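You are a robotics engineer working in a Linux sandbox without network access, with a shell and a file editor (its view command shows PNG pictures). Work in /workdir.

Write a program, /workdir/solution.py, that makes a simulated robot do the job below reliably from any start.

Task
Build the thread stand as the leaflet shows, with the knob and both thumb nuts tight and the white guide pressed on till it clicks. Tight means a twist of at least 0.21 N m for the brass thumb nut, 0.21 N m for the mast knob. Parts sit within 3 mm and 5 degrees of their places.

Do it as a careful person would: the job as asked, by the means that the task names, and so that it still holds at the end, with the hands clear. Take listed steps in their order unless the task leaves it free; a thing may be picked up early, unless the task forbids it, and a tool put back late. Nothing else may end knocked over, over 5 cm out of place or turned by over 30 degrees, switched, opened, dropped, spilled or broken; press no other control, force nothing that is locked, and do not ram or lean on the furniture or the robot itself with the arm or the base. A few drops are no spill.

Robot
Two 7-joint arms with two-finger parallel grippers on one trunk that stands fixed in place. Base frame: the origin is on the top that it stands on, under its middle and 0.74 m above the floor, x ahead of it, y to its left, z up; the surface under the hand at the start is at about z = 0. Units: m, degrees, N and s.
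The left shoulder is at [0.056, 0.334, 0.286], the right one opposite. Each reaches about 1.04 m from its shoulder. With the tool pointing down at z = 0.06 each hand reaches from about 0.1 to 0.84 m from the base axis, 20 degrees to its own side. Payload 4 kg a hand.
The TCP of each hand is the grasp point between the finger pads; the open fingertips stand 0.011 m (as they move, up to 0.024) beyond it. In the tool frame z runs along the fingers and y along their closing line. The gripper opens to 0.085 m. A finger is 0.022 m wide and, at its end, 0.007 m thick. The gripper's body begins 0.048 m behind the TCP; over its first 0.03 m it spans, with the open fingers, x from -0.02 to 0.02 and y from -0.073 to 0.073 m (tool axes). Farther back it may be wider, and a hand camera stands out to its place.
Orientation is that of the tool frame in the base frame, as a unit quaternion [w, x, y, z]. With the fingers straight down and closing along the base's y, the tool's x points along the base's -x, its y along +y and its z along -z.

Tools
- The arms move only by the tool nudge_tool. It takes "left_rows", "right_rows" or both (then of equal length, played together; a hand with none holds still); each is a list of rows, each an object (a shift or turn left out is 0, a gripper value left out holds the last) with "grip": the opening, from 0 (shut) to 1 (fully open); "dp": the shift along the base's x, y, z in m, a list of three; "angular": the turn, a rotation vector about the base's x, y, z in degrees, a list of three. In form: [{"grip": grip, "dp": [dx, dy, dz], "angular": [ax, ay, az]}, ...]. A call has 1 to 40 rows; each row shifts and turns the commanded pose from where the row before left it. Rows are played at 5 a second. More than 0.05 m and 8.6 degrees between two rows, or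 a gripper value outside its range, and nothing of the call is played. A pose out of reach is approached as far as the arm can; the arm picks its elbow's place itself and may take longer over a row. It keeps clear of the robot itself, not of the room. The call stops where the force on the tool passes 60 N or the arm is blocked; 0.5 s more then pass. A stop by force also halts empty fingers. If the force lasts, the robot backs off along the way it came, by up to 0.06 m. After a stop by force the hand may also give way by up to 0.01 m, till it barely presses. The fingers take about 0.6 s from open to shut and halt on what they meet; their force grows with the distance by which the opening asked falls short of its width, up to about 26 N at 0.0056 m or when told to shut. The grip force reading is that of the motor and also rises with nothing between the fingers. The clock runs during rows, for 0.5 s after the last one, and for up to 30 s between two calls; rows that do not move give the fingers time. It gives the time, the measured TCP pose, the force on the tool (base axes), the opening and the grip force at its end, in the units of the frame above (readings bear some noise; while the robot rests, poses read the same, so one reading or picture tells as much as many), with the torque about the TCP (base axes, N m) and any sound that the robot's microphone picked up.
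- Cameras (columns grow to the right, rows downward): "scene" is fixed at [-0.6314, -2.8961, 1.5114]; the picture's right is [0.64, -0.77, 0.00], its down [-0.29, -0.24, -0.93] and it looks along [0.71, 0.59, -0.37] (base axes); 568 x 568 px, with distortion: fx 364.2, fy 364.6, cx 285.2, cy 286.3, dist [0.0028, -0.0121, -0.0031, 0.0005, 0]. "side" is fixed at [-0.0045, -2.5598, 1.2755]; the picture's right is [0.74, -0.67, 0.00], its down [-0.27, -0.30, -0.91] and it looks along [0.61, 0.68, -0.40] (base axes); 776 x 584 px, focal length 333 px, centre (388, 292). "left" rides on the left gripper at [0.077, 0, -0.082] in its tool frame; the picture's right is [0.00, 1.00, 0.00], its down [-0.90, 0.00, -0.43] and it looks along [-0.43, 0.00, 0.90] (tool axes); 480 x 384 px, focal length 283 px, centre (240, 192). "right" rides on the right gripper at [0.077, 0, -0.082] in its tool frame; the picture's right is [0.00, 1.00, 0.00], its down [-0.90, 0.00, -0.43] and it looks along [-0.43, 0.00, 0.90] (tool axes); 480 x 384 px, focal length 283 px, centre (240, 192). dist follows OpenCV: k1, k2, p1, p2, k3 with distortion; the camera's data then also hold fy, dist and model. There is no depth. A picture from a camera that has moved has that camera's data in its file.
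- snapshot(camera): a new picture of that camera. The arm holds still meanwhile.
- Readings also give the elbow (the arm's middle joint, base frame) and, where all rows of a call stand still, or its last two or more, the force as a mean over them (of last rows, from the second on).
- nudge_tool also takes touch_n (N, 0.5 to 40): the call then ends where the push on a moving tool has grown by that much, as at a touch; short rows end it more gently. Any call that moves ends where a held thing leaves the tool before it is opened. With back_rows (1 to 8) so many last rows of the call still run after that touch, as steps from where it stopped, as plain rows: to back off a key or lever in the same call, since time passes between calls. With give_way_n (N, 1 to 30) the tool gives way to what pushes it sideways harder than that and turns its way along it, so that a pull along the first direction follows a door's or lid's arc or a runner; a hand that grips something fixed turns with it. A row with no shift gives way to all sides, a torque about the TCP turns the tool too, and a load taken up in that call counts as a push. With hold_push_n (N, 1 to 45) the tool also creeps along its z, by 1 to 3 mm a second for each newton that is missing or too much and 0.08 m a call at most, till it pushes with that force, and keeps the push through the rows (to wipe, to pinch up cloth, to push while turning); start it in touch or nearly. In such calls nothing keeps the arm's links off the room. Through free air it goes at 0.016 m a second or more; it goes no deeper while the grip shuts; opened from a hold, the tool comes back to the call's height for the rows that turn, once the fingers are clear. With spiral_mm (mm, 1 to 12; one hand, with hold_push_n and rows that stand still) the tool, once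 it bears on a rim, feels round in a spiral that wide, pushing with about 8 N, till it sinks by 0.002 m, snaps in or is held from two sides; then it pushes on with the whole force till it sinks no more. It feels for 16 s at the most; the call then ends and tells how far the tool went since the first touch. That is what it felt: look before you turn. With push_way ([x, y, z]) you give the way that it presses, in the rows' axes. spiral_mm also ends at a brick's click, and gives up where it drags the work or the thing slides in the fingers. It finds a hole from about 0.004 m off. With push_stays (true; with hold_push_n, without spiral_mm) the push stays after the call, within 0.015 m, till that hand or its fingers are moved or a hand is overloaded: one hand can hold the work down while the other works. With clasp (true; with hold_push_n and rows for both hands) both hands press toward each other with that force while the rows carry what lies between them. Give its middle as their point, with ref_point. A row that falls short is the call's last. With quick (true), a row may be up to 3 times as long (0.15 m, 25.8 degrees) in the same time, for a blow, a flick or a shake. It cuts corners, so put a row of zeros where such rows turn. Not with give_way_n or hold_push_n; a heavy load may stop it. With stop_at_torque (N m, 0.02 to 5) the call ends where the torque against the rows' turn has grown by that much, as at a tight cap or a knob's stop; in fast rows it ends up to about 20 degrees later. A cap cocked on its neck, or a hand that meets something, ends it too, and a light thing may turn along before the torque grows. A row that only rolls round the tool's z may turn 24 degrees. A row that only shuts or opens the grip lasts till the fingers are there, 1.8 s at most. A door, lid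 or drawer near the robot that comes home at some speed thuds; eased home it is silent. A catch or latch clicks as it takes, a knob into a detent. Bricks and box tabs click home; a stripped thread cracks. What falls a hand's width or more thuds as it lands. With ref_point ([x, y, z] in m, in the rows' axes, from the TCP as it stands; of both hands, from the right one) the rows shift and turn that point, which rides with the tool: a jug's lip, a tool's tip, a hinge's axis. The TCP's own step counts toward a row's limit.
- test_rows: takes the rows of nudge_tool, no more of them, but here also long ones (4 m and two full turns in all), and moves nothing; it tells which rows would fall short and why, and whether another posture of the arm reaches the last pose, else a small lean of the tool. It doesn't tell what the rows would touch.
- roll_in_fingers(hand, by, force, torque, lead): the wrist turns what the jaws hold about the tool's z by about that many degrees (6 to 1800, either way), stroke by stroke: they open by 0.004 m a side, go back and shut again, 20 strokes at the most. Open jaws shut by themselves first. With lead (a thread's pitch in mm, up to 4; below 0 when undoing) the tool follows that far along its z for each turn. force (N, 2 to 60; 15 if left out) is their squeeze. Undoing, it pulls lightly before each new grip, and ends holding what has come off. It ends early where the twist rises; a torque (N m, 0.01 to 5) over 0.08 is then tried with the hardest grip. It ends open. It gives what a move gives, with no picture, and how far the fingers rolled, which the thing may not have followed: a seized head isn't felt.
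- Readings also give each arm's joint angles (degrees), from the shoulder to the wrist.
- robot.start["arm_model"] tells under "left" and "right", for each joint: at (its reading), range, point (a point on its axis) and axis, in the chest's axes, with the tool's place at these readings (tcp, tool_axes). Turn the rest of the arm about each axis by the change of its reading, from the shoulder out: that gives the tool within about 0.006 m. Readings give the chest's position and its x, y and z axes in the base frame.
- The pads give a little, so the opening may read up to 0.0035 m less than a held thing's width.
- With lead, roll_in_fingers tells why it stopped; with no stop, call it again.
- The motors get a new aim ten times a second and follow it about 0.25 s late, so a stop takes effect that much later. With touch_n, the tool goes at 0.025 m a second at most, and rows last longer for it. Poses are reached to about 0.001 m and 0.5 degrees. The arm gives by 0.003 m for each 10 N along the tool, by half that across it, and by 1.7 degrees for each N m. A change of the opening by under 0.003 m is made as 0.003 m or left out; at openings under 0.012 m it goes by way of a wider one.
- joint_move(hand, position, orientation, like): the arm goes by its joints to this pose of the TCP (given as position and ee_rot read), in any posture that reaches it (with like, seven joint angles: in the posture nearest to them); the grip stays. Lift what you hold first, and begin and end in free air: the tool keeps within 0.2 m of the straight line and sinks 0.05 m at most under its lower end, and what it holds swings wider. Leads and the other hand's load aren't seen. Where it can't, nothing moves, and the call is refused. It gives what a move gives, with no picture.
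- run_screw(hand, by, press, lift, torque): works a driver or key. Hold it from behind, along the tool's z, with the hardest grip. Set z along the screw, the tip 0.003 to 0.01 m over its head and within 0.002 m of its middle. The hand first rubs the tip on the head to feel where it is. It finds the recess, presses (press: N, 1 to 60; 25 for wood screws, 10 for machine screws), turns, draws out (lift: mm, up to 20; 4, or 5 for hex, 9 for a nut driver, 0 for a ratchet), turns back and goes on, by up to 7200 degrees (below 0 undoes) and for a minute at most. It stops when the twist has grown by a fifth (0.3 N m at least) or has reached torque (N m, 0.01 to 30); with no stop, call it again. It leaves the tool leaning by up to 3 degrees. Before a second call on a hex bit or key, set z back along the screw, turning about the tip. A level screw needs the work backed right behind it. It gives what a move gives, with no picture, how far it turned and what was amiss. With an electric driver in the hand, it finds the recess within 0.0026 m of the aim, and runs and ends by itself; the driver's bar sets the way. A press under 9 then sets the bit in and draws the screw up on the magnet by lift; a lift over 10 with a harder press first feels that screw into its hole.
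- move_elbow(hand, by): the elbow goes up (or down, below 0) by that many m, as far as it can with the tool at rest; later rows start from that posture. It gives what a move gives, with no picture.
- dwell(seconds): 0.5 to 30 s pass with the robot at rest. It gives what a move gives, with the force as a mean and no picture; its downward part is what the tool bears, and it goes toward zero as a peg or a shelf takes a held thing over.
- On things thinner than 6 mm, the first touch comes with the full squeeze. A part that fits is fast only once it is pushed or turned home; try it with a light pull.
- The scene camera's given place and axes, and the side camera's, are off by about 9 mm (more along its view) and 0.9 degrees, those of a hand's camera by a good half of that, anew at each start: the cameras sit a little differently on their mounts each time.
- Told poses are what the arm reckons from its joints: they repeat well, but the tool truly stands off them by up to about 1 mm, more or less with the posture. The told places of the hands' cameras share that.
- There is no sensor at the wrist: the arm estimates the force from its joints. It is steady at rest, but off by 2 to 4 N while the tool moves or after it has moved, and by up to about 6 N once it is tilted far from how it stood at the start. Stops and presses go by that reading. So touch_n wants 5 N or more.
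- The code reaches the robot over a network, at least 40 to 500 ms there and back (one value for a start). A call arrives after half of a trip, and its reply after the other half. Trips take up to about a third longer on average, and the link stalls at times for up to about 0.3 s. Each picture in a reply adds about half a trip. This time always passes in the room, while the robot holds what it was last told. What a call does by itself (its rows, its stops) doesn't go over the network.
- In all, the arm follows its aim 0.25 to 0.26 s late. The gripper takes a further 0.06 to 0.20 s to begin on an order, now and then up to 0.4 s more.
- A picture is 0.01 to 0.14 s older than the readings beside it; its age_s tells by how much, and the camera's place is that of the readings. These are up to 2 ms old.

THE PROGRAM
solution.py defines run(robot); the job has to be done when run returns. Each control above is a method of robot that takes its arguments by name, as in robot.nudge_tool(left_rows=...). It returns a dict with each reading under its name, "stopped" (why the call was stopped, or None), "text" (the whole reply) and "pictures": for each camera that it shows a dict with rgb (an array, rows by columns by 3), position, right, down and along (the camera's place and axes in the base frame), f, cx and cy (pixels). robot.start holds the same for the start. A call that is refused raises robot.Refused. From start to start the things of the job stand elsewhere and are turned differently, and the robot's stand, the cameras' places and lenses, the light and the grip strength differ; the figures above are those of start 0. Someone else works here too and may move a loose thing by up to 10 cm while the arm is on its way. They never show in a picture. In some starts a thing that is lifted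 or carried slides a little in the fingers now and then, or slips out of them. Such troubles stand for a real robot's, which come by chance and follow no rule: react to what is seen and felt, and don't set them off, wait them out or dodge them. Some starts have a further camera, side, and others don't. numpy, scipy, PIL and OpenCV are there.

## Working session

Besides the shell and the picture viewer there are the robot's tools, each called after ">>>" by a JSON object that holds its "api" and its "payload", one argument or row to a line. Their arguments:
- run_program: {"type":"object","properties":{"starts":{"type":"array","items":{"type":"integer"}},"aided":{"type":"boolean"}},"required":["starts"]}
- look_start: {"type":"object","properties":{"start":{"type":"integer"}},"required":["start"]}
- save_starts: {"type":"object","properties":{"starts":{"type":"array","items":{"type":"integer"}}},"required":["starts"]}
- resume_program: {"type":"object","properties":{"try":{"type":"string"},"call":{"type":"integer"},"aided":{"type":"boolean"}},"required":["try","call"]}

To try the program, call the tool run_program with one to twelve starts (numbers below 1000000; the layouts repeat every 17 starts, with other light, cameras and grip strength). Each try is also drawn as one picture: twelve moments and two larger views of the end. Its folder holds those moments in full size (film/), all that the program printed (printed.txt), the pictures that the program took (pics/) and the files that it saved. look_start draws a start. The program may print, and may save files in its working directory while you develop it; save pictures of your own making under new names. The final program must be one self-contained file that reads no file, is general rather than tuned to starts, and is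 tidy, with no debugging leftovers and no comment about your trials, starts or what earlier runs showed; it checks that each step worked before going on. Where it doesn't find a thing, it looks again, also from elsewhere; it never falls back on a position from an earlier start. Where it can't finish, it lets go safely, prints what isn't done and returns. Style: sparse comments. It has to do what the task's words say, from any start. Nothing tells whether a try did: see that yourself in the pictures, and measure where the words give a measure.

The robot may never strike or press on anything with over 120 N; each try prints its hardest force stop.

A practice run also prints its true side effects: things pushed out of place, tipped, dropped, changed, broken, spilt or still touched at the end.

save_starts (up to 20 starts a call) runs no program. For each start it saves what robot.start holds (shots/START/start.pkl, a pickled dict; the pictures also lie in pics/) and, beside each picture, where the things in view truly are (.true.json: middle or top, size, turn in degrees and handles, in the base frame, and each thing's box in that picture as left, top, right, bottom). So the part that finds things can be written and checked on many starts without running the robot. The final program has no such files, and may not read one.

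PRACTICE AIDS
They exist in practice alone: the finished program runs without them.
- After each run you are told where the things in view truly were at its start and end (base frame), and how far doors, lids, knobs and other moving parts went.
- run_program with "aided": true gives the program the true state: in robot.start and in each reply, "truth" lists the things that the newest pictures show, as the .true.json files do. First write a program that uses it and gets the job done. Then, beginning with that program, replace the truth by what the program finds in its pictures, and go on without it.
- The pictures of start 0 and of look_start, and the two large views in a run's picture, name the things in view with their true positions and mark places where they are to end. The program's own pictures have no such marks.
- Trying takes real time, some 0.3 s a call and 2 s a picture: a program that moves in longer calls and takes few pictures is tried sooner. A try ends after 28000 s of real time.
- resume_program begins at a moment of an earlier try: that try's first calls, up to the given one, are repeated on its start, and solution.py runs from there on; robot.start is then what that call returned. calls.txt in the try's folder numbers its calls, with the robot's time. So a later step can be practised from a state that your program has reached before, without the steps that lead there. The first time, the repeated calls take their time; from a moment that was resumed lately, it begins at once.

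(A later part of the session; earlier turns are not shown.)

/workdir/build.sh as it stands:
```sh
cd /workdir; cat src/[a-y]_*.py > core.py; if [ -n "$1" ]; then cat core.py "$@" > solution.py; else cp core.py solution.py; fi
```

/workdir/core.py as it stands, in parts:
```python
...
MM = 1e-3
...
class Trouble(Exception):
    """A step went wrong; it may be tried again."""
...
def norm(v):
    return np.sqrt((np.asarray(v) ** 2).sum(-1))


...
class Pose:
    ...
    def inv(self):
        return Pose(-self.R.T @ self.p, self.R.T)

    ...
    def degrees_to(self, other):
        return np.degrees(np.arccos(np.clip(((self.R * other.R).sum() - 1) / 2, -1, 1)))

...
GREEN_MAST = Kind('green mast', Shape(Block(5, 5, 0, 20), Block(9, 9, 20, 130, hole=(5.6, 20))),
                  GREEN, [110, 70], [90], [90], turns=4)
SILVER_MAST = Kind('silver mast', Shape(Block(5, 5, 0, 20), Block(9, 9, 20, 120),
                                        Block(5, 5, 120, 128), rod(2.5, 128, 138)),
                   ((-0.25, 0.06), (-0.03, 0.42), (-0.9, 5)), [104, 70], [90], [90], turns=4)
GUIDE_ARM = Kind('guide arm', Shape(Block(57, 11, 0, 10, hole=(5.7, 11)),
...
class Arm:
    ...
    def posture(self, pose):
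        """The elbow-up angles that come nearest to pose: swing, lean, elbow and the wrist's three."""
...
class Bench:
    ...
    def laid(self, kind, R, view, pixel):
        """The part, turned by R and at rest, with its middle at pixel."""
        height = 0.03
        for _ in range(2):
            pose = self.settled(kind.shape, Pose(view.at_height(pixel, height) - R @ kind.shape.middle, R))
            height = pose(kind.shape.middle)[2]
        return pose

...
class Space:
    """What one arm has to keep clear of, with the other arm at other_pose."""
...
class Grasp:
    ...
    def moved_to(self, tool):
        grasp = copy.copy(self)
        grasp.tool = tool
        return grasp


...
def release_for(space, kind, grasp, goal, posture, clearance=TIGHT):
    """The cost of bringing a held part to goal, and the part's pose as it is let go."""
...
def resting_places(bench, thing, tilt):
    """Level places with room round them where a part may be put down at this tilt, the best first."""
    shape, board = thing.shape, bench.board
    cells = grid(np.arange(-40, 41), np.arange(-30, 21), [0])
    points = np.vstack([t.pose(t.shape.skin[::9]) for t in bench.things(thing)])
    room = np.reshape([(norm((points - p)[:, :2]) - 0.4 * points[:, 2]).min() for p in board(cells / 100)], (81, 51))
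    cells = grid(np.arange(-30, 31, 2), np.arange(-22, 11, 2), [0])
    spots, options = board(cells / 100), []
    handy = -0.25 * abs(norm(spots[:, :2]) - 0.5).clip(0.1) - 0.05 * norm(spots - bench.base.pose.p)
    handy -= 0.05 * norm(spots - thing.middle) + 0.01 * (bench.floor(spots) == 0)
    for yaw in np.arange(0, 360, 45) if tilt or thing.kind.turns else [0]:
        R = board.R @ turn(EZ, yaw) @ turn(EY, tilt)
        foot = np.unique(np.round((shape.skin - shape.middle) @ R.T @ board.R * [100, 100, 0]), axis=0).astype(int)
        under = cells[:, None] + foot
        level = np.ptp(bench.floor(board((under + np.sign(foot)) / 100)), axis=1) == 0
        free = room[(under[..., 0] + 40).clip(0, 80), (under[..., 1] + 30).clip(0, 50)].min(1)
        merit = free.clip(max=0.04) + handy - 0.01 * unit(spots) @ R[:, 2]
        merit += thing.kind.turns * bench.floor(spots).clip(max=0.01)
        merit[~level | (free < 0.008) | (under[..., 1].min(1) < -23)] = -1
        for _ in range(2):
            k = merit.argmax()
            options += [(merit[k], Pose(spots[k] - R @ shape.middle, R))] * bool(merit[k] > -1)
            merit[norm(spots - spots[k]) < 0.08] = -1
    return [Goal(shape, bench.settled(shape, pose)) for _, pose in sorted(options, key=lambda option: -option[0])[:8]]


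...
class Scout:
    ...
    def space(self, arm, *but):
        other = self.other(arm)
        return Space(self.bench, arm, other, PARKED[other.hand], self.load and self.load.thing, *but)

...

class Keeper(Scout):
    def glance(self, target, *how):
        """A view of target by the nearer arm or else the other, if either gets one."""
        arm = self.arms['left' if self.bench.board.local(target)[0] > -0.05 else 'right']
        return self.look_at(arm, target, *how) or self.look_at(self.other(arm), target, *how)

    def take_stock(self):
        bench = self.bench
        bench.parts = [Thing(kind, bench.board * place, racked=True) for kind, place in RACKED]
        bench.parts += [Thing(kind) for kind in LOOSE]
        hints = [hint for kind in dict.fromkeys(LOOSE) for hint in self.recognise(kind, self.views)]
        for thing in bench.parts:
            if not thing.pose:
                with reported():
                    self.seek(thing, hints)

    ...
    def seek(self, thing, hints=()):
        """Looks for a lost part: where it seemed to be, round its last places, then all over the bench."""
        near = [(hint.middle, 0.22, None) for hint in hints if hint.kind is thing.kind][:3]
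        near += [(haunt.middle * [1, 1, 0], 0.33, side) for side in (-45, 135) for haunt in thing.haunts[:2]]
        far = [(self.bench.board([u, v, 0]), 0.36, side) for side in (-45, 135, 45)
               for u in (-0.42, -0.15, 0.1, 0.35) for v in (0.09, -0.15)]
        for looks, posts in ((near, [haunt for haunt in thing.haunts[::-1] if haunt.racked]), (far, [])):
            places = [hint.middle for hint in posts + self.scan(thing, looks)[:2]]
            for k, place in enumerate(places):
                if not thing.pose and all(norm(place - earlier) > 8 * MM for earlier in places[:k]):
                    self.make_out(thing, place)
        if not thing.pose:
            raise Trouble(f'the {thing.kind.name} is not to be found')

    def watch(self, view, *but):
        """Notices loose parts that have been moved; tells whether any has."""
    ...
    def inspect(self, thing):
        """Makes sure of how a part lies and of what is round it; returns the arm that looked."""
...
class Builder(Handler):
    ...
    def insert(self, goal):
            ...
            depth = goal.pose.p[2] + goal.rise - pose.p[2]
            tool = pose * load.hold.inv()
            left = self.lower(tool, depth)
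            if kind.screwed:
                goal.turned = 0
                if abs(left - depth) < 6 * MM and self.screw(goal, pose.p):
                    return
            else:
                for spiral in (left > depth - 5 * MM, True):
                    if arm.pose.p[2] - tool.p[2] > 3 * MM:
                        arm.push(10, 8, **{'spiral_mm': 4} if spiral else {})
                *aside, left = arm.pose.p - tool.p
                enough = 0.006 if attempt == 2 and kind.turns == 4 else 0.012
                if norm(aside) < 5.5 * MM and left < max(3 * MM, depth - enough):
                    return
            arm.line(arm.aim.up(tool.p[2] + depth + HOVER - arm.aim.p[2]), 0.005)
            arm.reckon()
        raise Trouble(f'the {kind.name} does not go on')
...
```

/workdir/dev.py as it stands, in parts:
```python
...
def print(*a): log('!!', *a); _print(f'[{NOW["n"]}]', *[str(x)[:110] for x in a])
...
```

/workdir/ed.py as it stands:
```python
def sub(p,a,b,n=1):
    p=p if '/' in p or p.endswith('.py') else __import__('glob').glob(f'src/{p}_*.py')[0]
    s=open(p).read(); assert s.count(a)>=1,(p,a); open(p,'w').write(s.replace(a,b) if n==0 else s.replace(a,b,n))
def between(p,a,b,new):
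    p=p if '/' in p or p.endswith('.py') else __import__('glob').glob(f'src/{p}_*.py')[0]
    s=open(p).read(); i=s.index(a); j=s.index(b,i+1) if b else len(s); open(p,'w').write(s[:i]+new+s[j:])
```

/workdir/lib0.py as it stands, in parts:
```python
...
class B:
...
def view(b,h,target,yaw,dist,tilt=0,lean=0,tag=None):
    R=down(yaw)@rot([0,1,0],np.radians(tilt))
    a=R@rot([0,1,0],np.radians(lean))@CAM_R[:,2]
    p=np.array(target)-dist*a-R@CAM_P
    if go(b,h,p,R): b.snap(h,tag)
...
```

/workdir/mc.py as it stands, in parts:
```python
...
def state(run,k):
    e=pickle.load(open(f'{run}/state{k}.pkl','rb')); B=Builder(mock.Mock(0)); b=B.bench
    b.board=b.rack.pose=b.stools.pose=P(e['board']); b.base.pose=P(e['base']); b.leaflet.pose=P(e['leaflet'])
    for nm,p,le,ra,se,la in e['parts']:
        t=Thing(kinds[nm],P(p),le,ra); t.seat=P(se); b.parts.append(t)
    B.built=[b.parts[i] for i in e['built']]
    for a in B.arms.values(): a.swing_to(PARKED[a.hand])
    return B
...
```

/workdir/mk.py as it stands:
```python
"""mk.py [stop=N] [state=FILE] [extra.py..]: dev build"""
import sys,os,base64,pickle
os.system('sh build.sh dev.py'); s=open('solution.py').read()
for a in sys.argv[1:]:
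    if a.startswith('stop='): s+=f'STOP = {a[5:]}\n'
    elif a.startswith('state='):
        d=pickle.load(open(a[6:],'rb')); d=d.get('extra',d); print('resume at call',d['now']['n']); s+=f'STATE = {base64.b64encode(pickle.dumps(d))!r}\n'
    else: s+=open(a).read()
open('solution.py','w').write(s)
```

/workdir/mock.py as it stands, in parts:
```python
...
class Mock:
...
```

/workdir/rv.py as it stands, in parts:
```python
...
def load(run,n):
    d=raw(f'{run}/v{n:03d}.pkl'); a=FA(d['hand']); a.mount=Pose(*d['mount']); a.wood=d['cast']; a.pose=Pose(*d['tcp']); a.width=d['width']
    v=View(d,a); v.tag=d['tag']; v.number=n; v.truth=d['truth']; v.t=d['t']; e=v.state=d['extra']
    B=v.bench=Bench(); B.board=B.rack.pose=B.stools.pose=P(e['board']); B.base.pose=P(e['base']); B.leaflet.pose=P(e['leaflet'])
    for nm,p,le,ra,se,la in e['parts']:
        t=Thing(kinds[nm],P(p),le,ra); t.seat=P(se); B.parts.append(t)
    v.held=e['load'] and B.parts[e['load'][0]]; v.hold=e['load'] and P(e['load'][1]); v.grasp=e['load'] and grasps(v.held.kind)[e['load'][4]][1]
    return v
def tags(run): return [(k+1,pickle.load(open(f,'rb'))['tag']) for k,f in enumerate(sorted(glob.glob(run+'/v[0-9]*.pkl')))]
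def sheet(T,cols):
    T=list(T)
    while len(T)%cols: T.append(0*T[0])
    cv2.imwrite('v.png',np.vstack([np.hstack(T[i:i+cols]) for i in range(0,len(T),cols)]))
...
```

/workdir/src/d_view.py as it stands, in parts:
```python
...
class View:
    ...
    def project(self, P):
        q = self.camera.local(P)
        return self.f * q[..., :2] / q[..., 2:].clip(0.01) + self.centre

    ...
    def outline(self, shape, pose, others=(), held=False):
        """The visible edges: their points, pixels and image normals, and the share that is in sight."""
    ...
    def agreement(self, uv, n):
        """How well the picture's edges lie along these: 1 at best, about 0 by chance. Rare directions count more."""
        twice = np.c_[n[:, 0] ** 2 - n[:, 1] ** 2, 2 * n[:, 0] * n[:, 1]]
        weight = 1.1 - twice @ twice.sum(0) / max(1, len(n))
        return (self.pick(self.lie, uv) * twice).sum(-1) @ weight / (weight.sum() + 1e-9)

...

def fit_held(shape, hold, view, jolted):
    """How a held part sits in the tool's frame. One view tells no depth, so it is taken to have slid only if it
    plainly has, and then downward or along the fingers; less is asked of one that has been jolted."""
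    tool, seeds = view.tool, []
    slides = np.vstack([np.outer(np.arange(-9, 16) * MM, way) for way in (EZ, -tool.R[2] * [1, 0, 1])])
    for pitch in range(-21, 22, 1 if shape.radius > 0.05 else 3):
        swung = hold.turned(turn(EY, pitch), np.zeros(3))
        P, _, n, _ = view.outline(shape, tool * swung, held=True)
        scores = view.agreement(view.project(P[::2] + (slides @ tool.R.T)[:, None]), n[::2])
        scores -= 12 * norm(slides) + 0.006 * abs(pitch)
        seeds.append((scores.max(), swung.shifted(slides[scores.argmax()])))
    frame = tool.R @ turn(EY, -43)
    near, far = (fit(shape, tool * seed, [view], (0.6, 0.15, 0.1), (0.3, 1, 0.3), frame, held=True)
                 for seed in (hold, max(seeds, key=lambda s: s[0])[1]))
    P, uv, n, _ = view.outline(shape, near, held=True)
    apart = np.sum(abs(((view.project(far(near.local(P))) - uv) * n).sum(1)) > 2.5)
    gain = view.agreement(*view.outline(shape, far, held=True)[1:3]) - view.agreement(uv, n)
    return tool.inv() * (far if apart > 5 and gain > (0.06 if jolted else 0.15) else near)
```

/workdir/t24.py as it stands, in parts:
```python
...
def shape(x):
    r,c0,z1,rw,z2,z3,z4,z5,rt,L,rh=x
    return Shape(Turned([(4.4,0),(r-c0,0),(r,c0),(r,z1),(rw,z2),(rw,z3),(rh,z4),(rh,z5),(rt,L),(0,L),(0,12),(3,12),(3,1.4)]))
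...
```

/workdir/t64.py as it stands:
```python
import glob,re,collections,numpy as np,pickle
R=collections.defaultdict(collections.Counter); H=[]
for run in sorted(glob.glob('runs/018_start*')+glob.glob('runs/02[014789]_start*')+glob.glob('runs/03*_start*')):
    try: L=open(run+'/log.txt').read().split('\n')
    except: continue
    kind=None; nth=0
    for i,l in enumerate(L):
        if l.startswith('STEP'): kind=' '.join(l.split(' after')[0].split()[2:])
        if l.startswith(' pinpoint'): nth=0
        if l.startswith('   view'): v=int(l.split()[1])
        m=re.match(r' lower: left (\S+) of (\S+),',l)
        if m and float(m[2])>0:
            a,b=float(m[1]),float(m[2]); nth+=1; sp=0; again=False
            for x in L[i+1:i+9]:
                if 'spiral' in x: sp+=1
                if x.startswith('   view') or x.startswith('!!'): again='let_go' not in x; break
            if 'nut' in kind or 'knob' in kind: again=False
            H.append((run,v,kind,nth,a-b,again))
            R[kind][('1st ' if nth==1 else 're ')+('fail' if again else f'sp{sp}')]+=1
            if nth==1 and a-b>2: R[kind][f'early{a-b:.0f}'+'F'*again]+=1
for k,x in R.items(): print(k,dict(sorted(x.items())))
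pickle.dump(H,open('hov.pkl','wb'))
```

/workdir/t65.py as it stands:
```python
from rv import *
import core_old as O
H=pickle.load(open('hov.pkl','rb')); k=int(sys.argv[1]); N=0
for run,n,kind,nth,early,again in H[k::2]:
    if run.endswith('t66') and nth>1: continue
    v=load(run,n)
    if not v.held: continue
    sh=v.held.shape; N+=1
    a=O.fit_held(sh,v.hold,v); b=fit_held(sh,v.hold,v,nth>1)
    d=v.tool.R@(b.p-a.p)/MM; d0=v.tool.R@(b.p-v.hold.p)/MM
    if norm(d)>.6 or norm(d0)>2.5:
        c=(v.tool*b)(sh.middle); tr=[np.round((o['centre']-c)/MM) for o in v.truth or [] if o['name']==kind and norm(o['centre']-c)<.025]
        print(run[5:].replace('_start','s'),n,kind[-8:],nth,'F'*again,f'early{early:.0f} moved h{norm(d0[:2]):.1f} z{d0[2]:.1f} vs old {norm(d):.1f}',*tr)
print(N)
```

```bash
cd /workdir && export OMP_NUM_THREADS=1; cat > t66.py <<'E'
from rv import *
import inspect
src=inspect.getsource(fit_held); src=src[:src.index('    return tool.inv()')]+'    return near,far,apart,len(P),gain,view.agreement(uv,n)\n'; exec(src.replace('def fit_held','def fh'))
T=[]
for r,n in [('018s2',104),('018s5',109),('021s47',96),('024s54',19),('024s54',98),('027s64',150),('027s66',68),('027s68',134),('028s86',119),('028s86',120),('028s86',121),('020s25',69)]:
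    v=load('runs/'+r.replace('s','_start'),n); near,far,ap,N,g,e=fh(v.held.shape,v.hold,v,0)
    print(r,n,v.held.kind.name,v.grasp.tilt,f'apart {ap}/{N} gain {g:.2f} e {e:.2f} d{norm(far.p-near.p)/MM:.1f} a{far.degrees_to(near):.1f}')
    if n in(104,150):
        c=v.project((v.tool*v.hold)(v.held.shape.middle)).astype(int); S=2; x0,y0=np.clip(c-110,0,[260,164])
        for pose in(near,far):
            im=cv2.resize(np.ascontiguousarray(v.rgb[y0:y0+220,x0:x0+220,::-1]),None,fx=S,fy=S,interpolation=cv2.INTER_CUBIC); im=(255*(im/255.)**.7).astype(np.uint8)
            for p in (v.outline(v.held.shape,pose,(),True)[1]+.5-[x0,y0])*S-.5: cv2.circle(im,(int(p[0]*8),int(p[1]*8)),6,(0,0,255),-1,cv2.LINE_AA,3)
            T.append(im)
sheet(T,2)
E
python3 t66.py
```

```text
018s2 104 guide arm 0 apart 37/198 gain 0.17 e 0.60 d2.9 a1.6
018s5 109 silver mast 15 apart 95/162 gain -0.08 e 0.46 d15.3 a7.4
021s47 96 orange yarn cone 0 apart 86/303 gain 0.15 e 0.63 d2.7 a1.9
024s54 19 china guide 30 apart 29/170 gain 0.35 e 0.40 d1.7 a5.1
024s54 98 green mast 60 apart 39/156 gain 0.27 e 0.42 d8.7 a4.3
027s64 150 green mast 45 apart 82/153 gain 0.24 e 0.70 d21.4 a9.5
027s66 68 tension spring 0 apart 16/138 gain 0.21 e 0.42 d3.7 a6.5
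027s68 134 silver mast 30 apart 0/162 gain -0.01 e 0.73 d0.7 a0.1
028s86 119 green mast 0 apart 24/163 gain 0.16 e 0.59 d4.1 a0.7
028s86 120 green mast 0 apart 10/162 gain 0.05 e 0.66 d3.7 a1.7
028s86 121 green mast 0 apart 17/162 gain 0.29 e 0.43 d7.2 a3.4
020s25 69 tension spring 60 apart 59/141 gain 0.28 e 0.41 d3.1 a1.2
```

View /workdir/v.png

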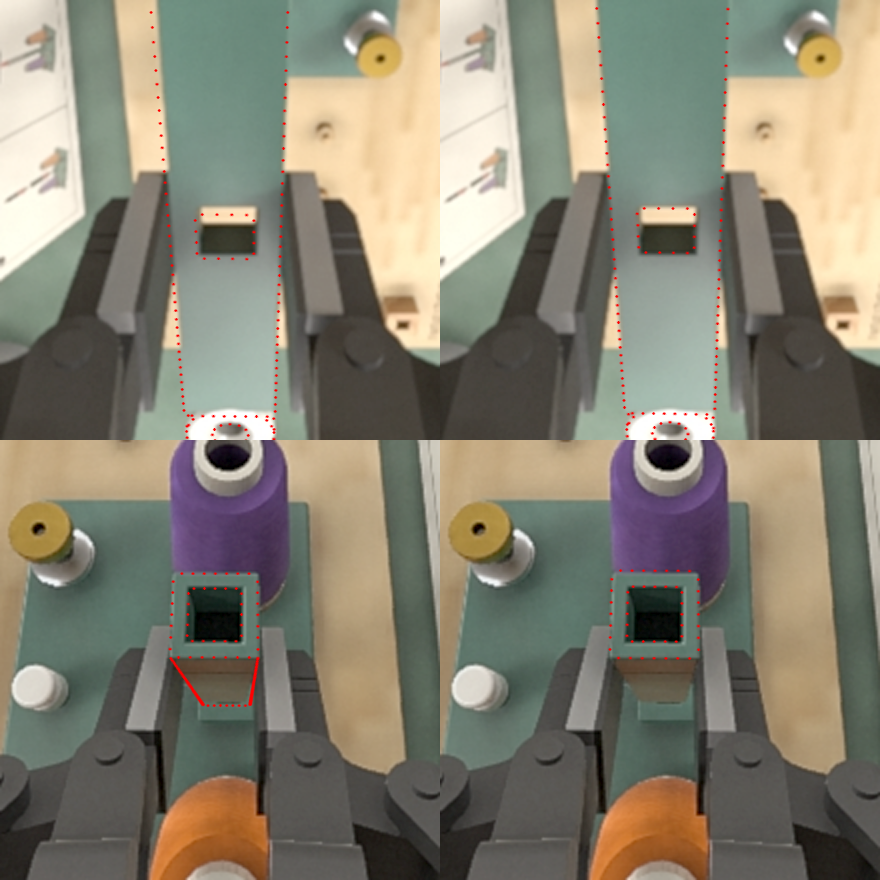

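```bash
cd /workdir && export OMP_NUM_THREADS=1; cat > e8.py <<'E'
from ed import *
sub('d','''    gain = view.agreement(*view.outline(shape, far, held=True)[1:3]) - view.agreement(uv, n)
    return tool.inv() * (far if apart > 5 and gain > (0.06 if jolted else 0.15) else near)''','''    Q, *edges, _ = view.outline(shape, far, held=True)
    gain = view.agreement(*edges) * min(1, len(Q) / max(1, len(P))) ** 0.5 - view.agreement(uv, n)
    return tool.inv() * (far if apart > 5 and gain > (0.04 if jolted else 0.14) else near)''')
sub('l','''            else:
                for spiral in (left''','''            elif attempt or left < depth + 3.5 * MM:
                for spiral in (left''')
sub('c','GREEN, [110, 70], [90], [90], turns=4)','GREEN, [110, 70], [90], (90, 65), turns=4)')
sub('c','[104, 70], [90], [90], turns=4)','[104, 70], [90], (90, 65), turns=4)')
E
python3 e8.py; sh build.sh; cat > t67.py <<'E'
from rv import *
import mock,time
for r,n in(('028s86',121),('028s86',146),('028s76',0),('028s80',0)):
  run='runs/'+r.replace('s','_start')
  for n in [n] if n else [k for k,t in tags(run) if t=='hover']:
    v=load(run,n); b=v.bench
    m=mock.Mock(0); m.start.update(v.state['start']); B=Builder(m); B.bench=b
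    arm=B.arms[v.arm.hand]; sp=B.space(arm,v.held); g=v.grasp.moved_to(v.hold.inv()); t=time.time()
    o=[sum(bool(release_for(sp,v.held.kind,g,goal,arm.posture(v.tool))[1]) for goal in resting_places(b,v.held,tilt)) for tilt in v.held.kind.asides]
    if sum(o)<3 or 'mast' in v.held.kind.name: print(r,n,v.held.kind.name,g.tilt,o)
E
(python3 t65.py 0 > o1.txt 2>&1 & python3 t65.py 1 > o2.txt 2>&1; wait); cat o1.txt o2.txt | sort | grep -v "old 0.0"; python3 t67.py
```

```text
018s2 104 uide arm 1  early-17 moved h1.2 z-2.7 vs old 2.9
020s20 111 humb nut 2  early16 moved h0.5 z-2.1 vs old 1.8
021s47 96 arn cone 1  early-64 moved h1.1 z1.7 vs old 2.7
024s54 19 na guide 1  early-8 moved h1.2 z-1.7 vs old 1.7 [-0. -0. -1.]
027s66 68 n spring 1  early-26 moved h3.4 z-0.9 vs old 3.7 [-2. -0.  1.]
028s86 119 een mast 1 F early6 moved h1.2 z-4.1 vs old 4.1
028s86 120 een mast 2 F early2 moved h5.3 z0.2 vs old 3.7
028s86 121 een mast 3 F early-1 moved h6.8 z2.2 vs old 7.2
522
524
028s86 121 green mast 0 [0, 2]
028s86 146 silver mast 15 [0, 2]
028s76 22 china guide 0 [2, 0]
028s76 26 tension disc 0 [2]
028s76 30 tension disc 0 [2]
028s76 34 tension disc 0 [0]
028s76 38 tension disc 0 [2]
028s76 42 tension spring 0 [2, 0]
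028s76 47 tension spring 0 [2, 0]
028s76 69 cone holder 0 [2, 0]
028s76 74 cone holder 0 [2, 0]
028s76 78 purple yarn cone 0 [2, 0]
028s76 83 orange yarn cone 0 [2, 0]
028s76 87 green mast 0 [0, 1]
028s76 91 silver mast 15 [0, 2]
028s76 99 mast knob 0 [2, 8, 1, 0]
028s80 30 china guide 0 [1, 0]
028s80 34 tension disc 0 [0]
028s80 38 tension disc 0 [2]
028s80 42 tension disc 0 [2]
028s80 46 tension disc 0 [2]
028s80 50 tension spring 0 [2, 0]
028s80 55 tension spring 0 [2, 0]
028s80 86 cone holder 0 [2, 0]
028s80 91 silver mast 60 [6, 8]
028s80 95 cone holder 15 [2, 0]
028s80 99 purple yarn cone 0 [0, 0]
028s80 107 green mast 0 [0, 2]
028s80 111 silver mast 60 [6, 7]
028s80 119 mast knob 0 [2, 8, 1, 0]
```

```bash
cd /workdir && export OMP_NUM_THREADS=1; cat > e9.py <<'E'
from ed import *
sub('h','''    for yaw in np.arange(0, 360, 45) if tilt or thing.kind.turns else [0]:
''','''    yaws, each = (range(0, 360, 45), 2) if tilt or thing.kind.turns else ([0], 6)
    for yaw in yaws:
''')
sub('h','''        for _ in range(2):
            k = merit''','''        for _ in range(each):
            k = merit''')
sub('j','''        near += [(haunt.middle * [1, 1, 0], 0.33, side) for side''','''        near += [(haunt.middle * [1, 1, 0], 0.33, side + self.veer) for side''')
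sub('j','0.36, side) for side in (-45, 135, 45)','0.36, side + self.veer) for side in (-45, 135, 45)')
sub('j','''        if not thing.pose:
            raise Trouble(f'the {thing.kind.name} is not to be found')''','''        if not thing.pose:
            self.veer += 50
            raise Trouble(f'the {thing.kind.name} is not to be found')''')
sub('j','''class Keeper(Scout):
''','''class Keeper(Scout):
    veer = 0  # degrees by which the next search looks from elsewhere

''')
E
python3 e9.py; sh build.sh; (timeout 570 python3 t26.py 1 2 3 5 6 8 9 > o1.txt 2>&1 & timeout 570 python3 t26.py 10 11 12 13 15 16 > o2.txt 2>&1; wait); cat o1.txt o2.txt | sed 's/\[ */[/g; s/  */ /g' | cut -c1-330
```

```text
s 1 na guide:l58t90>[-152 -128] na guide:r114t60>[-160 -120] humb nut:r43t15>[-220 -100] cork pad:l63t0 cork pad:l101t45>[180 60] e holder:l132t60>[180 80] | robot 817s calls 326 cpu 63s
s 2 na guide:r112t60 humb nut:l49t15>[-160 -100] ver mast:l98t60>[-111 -120] e holder:l65t30 ver mast:r87t60 | robot 790s calls 302 cpu 71s
s 3 na guide:r93t30 | robot 720s calls 280 cpu 38s
s 5 na guide:r72t90>[-152 -128] na guide:r115t60>[-160 -120] humb nut:r41t15>[-160 -100] ver mast:l75t60>[349 80] cork pad:l67t30 ver mast:l83t60 | robot 801s calls 317 cpu 71s
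s 6 na guide:r111t60>[-160 -120] cork pad:l71t15 D3(0s) D3(0s) e holder:l71t45>[-160 -120] | robot 755s calls 298 cpu 46s
s 8 na guide:r94t60>[-160 -120] D3(0s) | robot 735s calls 289 cpu 43s
s 9 na guide:r84t90>[-132 -128] na guide:r116t60>[-140 -120] ver mast:l83t60>[269 20] humb nut:l61t30>[-140 -120] cork pad:l77t15 cork pad:l67t0 ver mast:l53t90>[-131 -120] ver mast:l91t60 | robot 848s calls 330 cpu 64s
s 10 na guide:r107t60 humb nut:l69t30>[160 60] cork pad:l79t15 | robot 733s calls 289 cpu 49s
s 11 na guide:r112t60 cork pad:l66t15 D5(0s) D4(0s) | robot 729s calls 280 cpu 47s
s 12 na guide:r120t60 D6(0s) cork pad:l88t15 e holder:l58t90>[-153 -120] D4(0s) D3(0s) e holder:l123t60 ver mast:l74t60>[269 -120] ver mast:l80t60 | robot 802s calls 301 cpu 70s
s 13 na guide:r111t60>[-160 -120] humb nut:l49t15>[-160 -100] arn cone:r94t60>[-180 -100] D7(1s) | robot 788s calls 309 cpu 49s
s 15 na guide:r54t90>[-132 -128] na guide:r115t60>[-140 -120] humb nut:r60t30>[-140 -120] humb nut:l86t45>[160 60] D3(0s) | robot 777s calls 315 cpu 60s
s 16 na guide:l73t90>[-132 -128] na guide:r113t60>[-140 -120] ver mast:l77t45>[269 -120] humb nut:l66t30>[-160 -100] e holder:l55t90>[-153 -120] D3(0s) D3(0s) e holder:r126t60>[-160 -120] arn cone:l51t105>[-124 -200] D4(0s) arn cone:r59t60>[-160 -200] ver mast:l84t45 | robot 922s calls 360 cpu 90s
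```

```bash
cd /workdir && python3 mk.py
```

```text
(no output)
```

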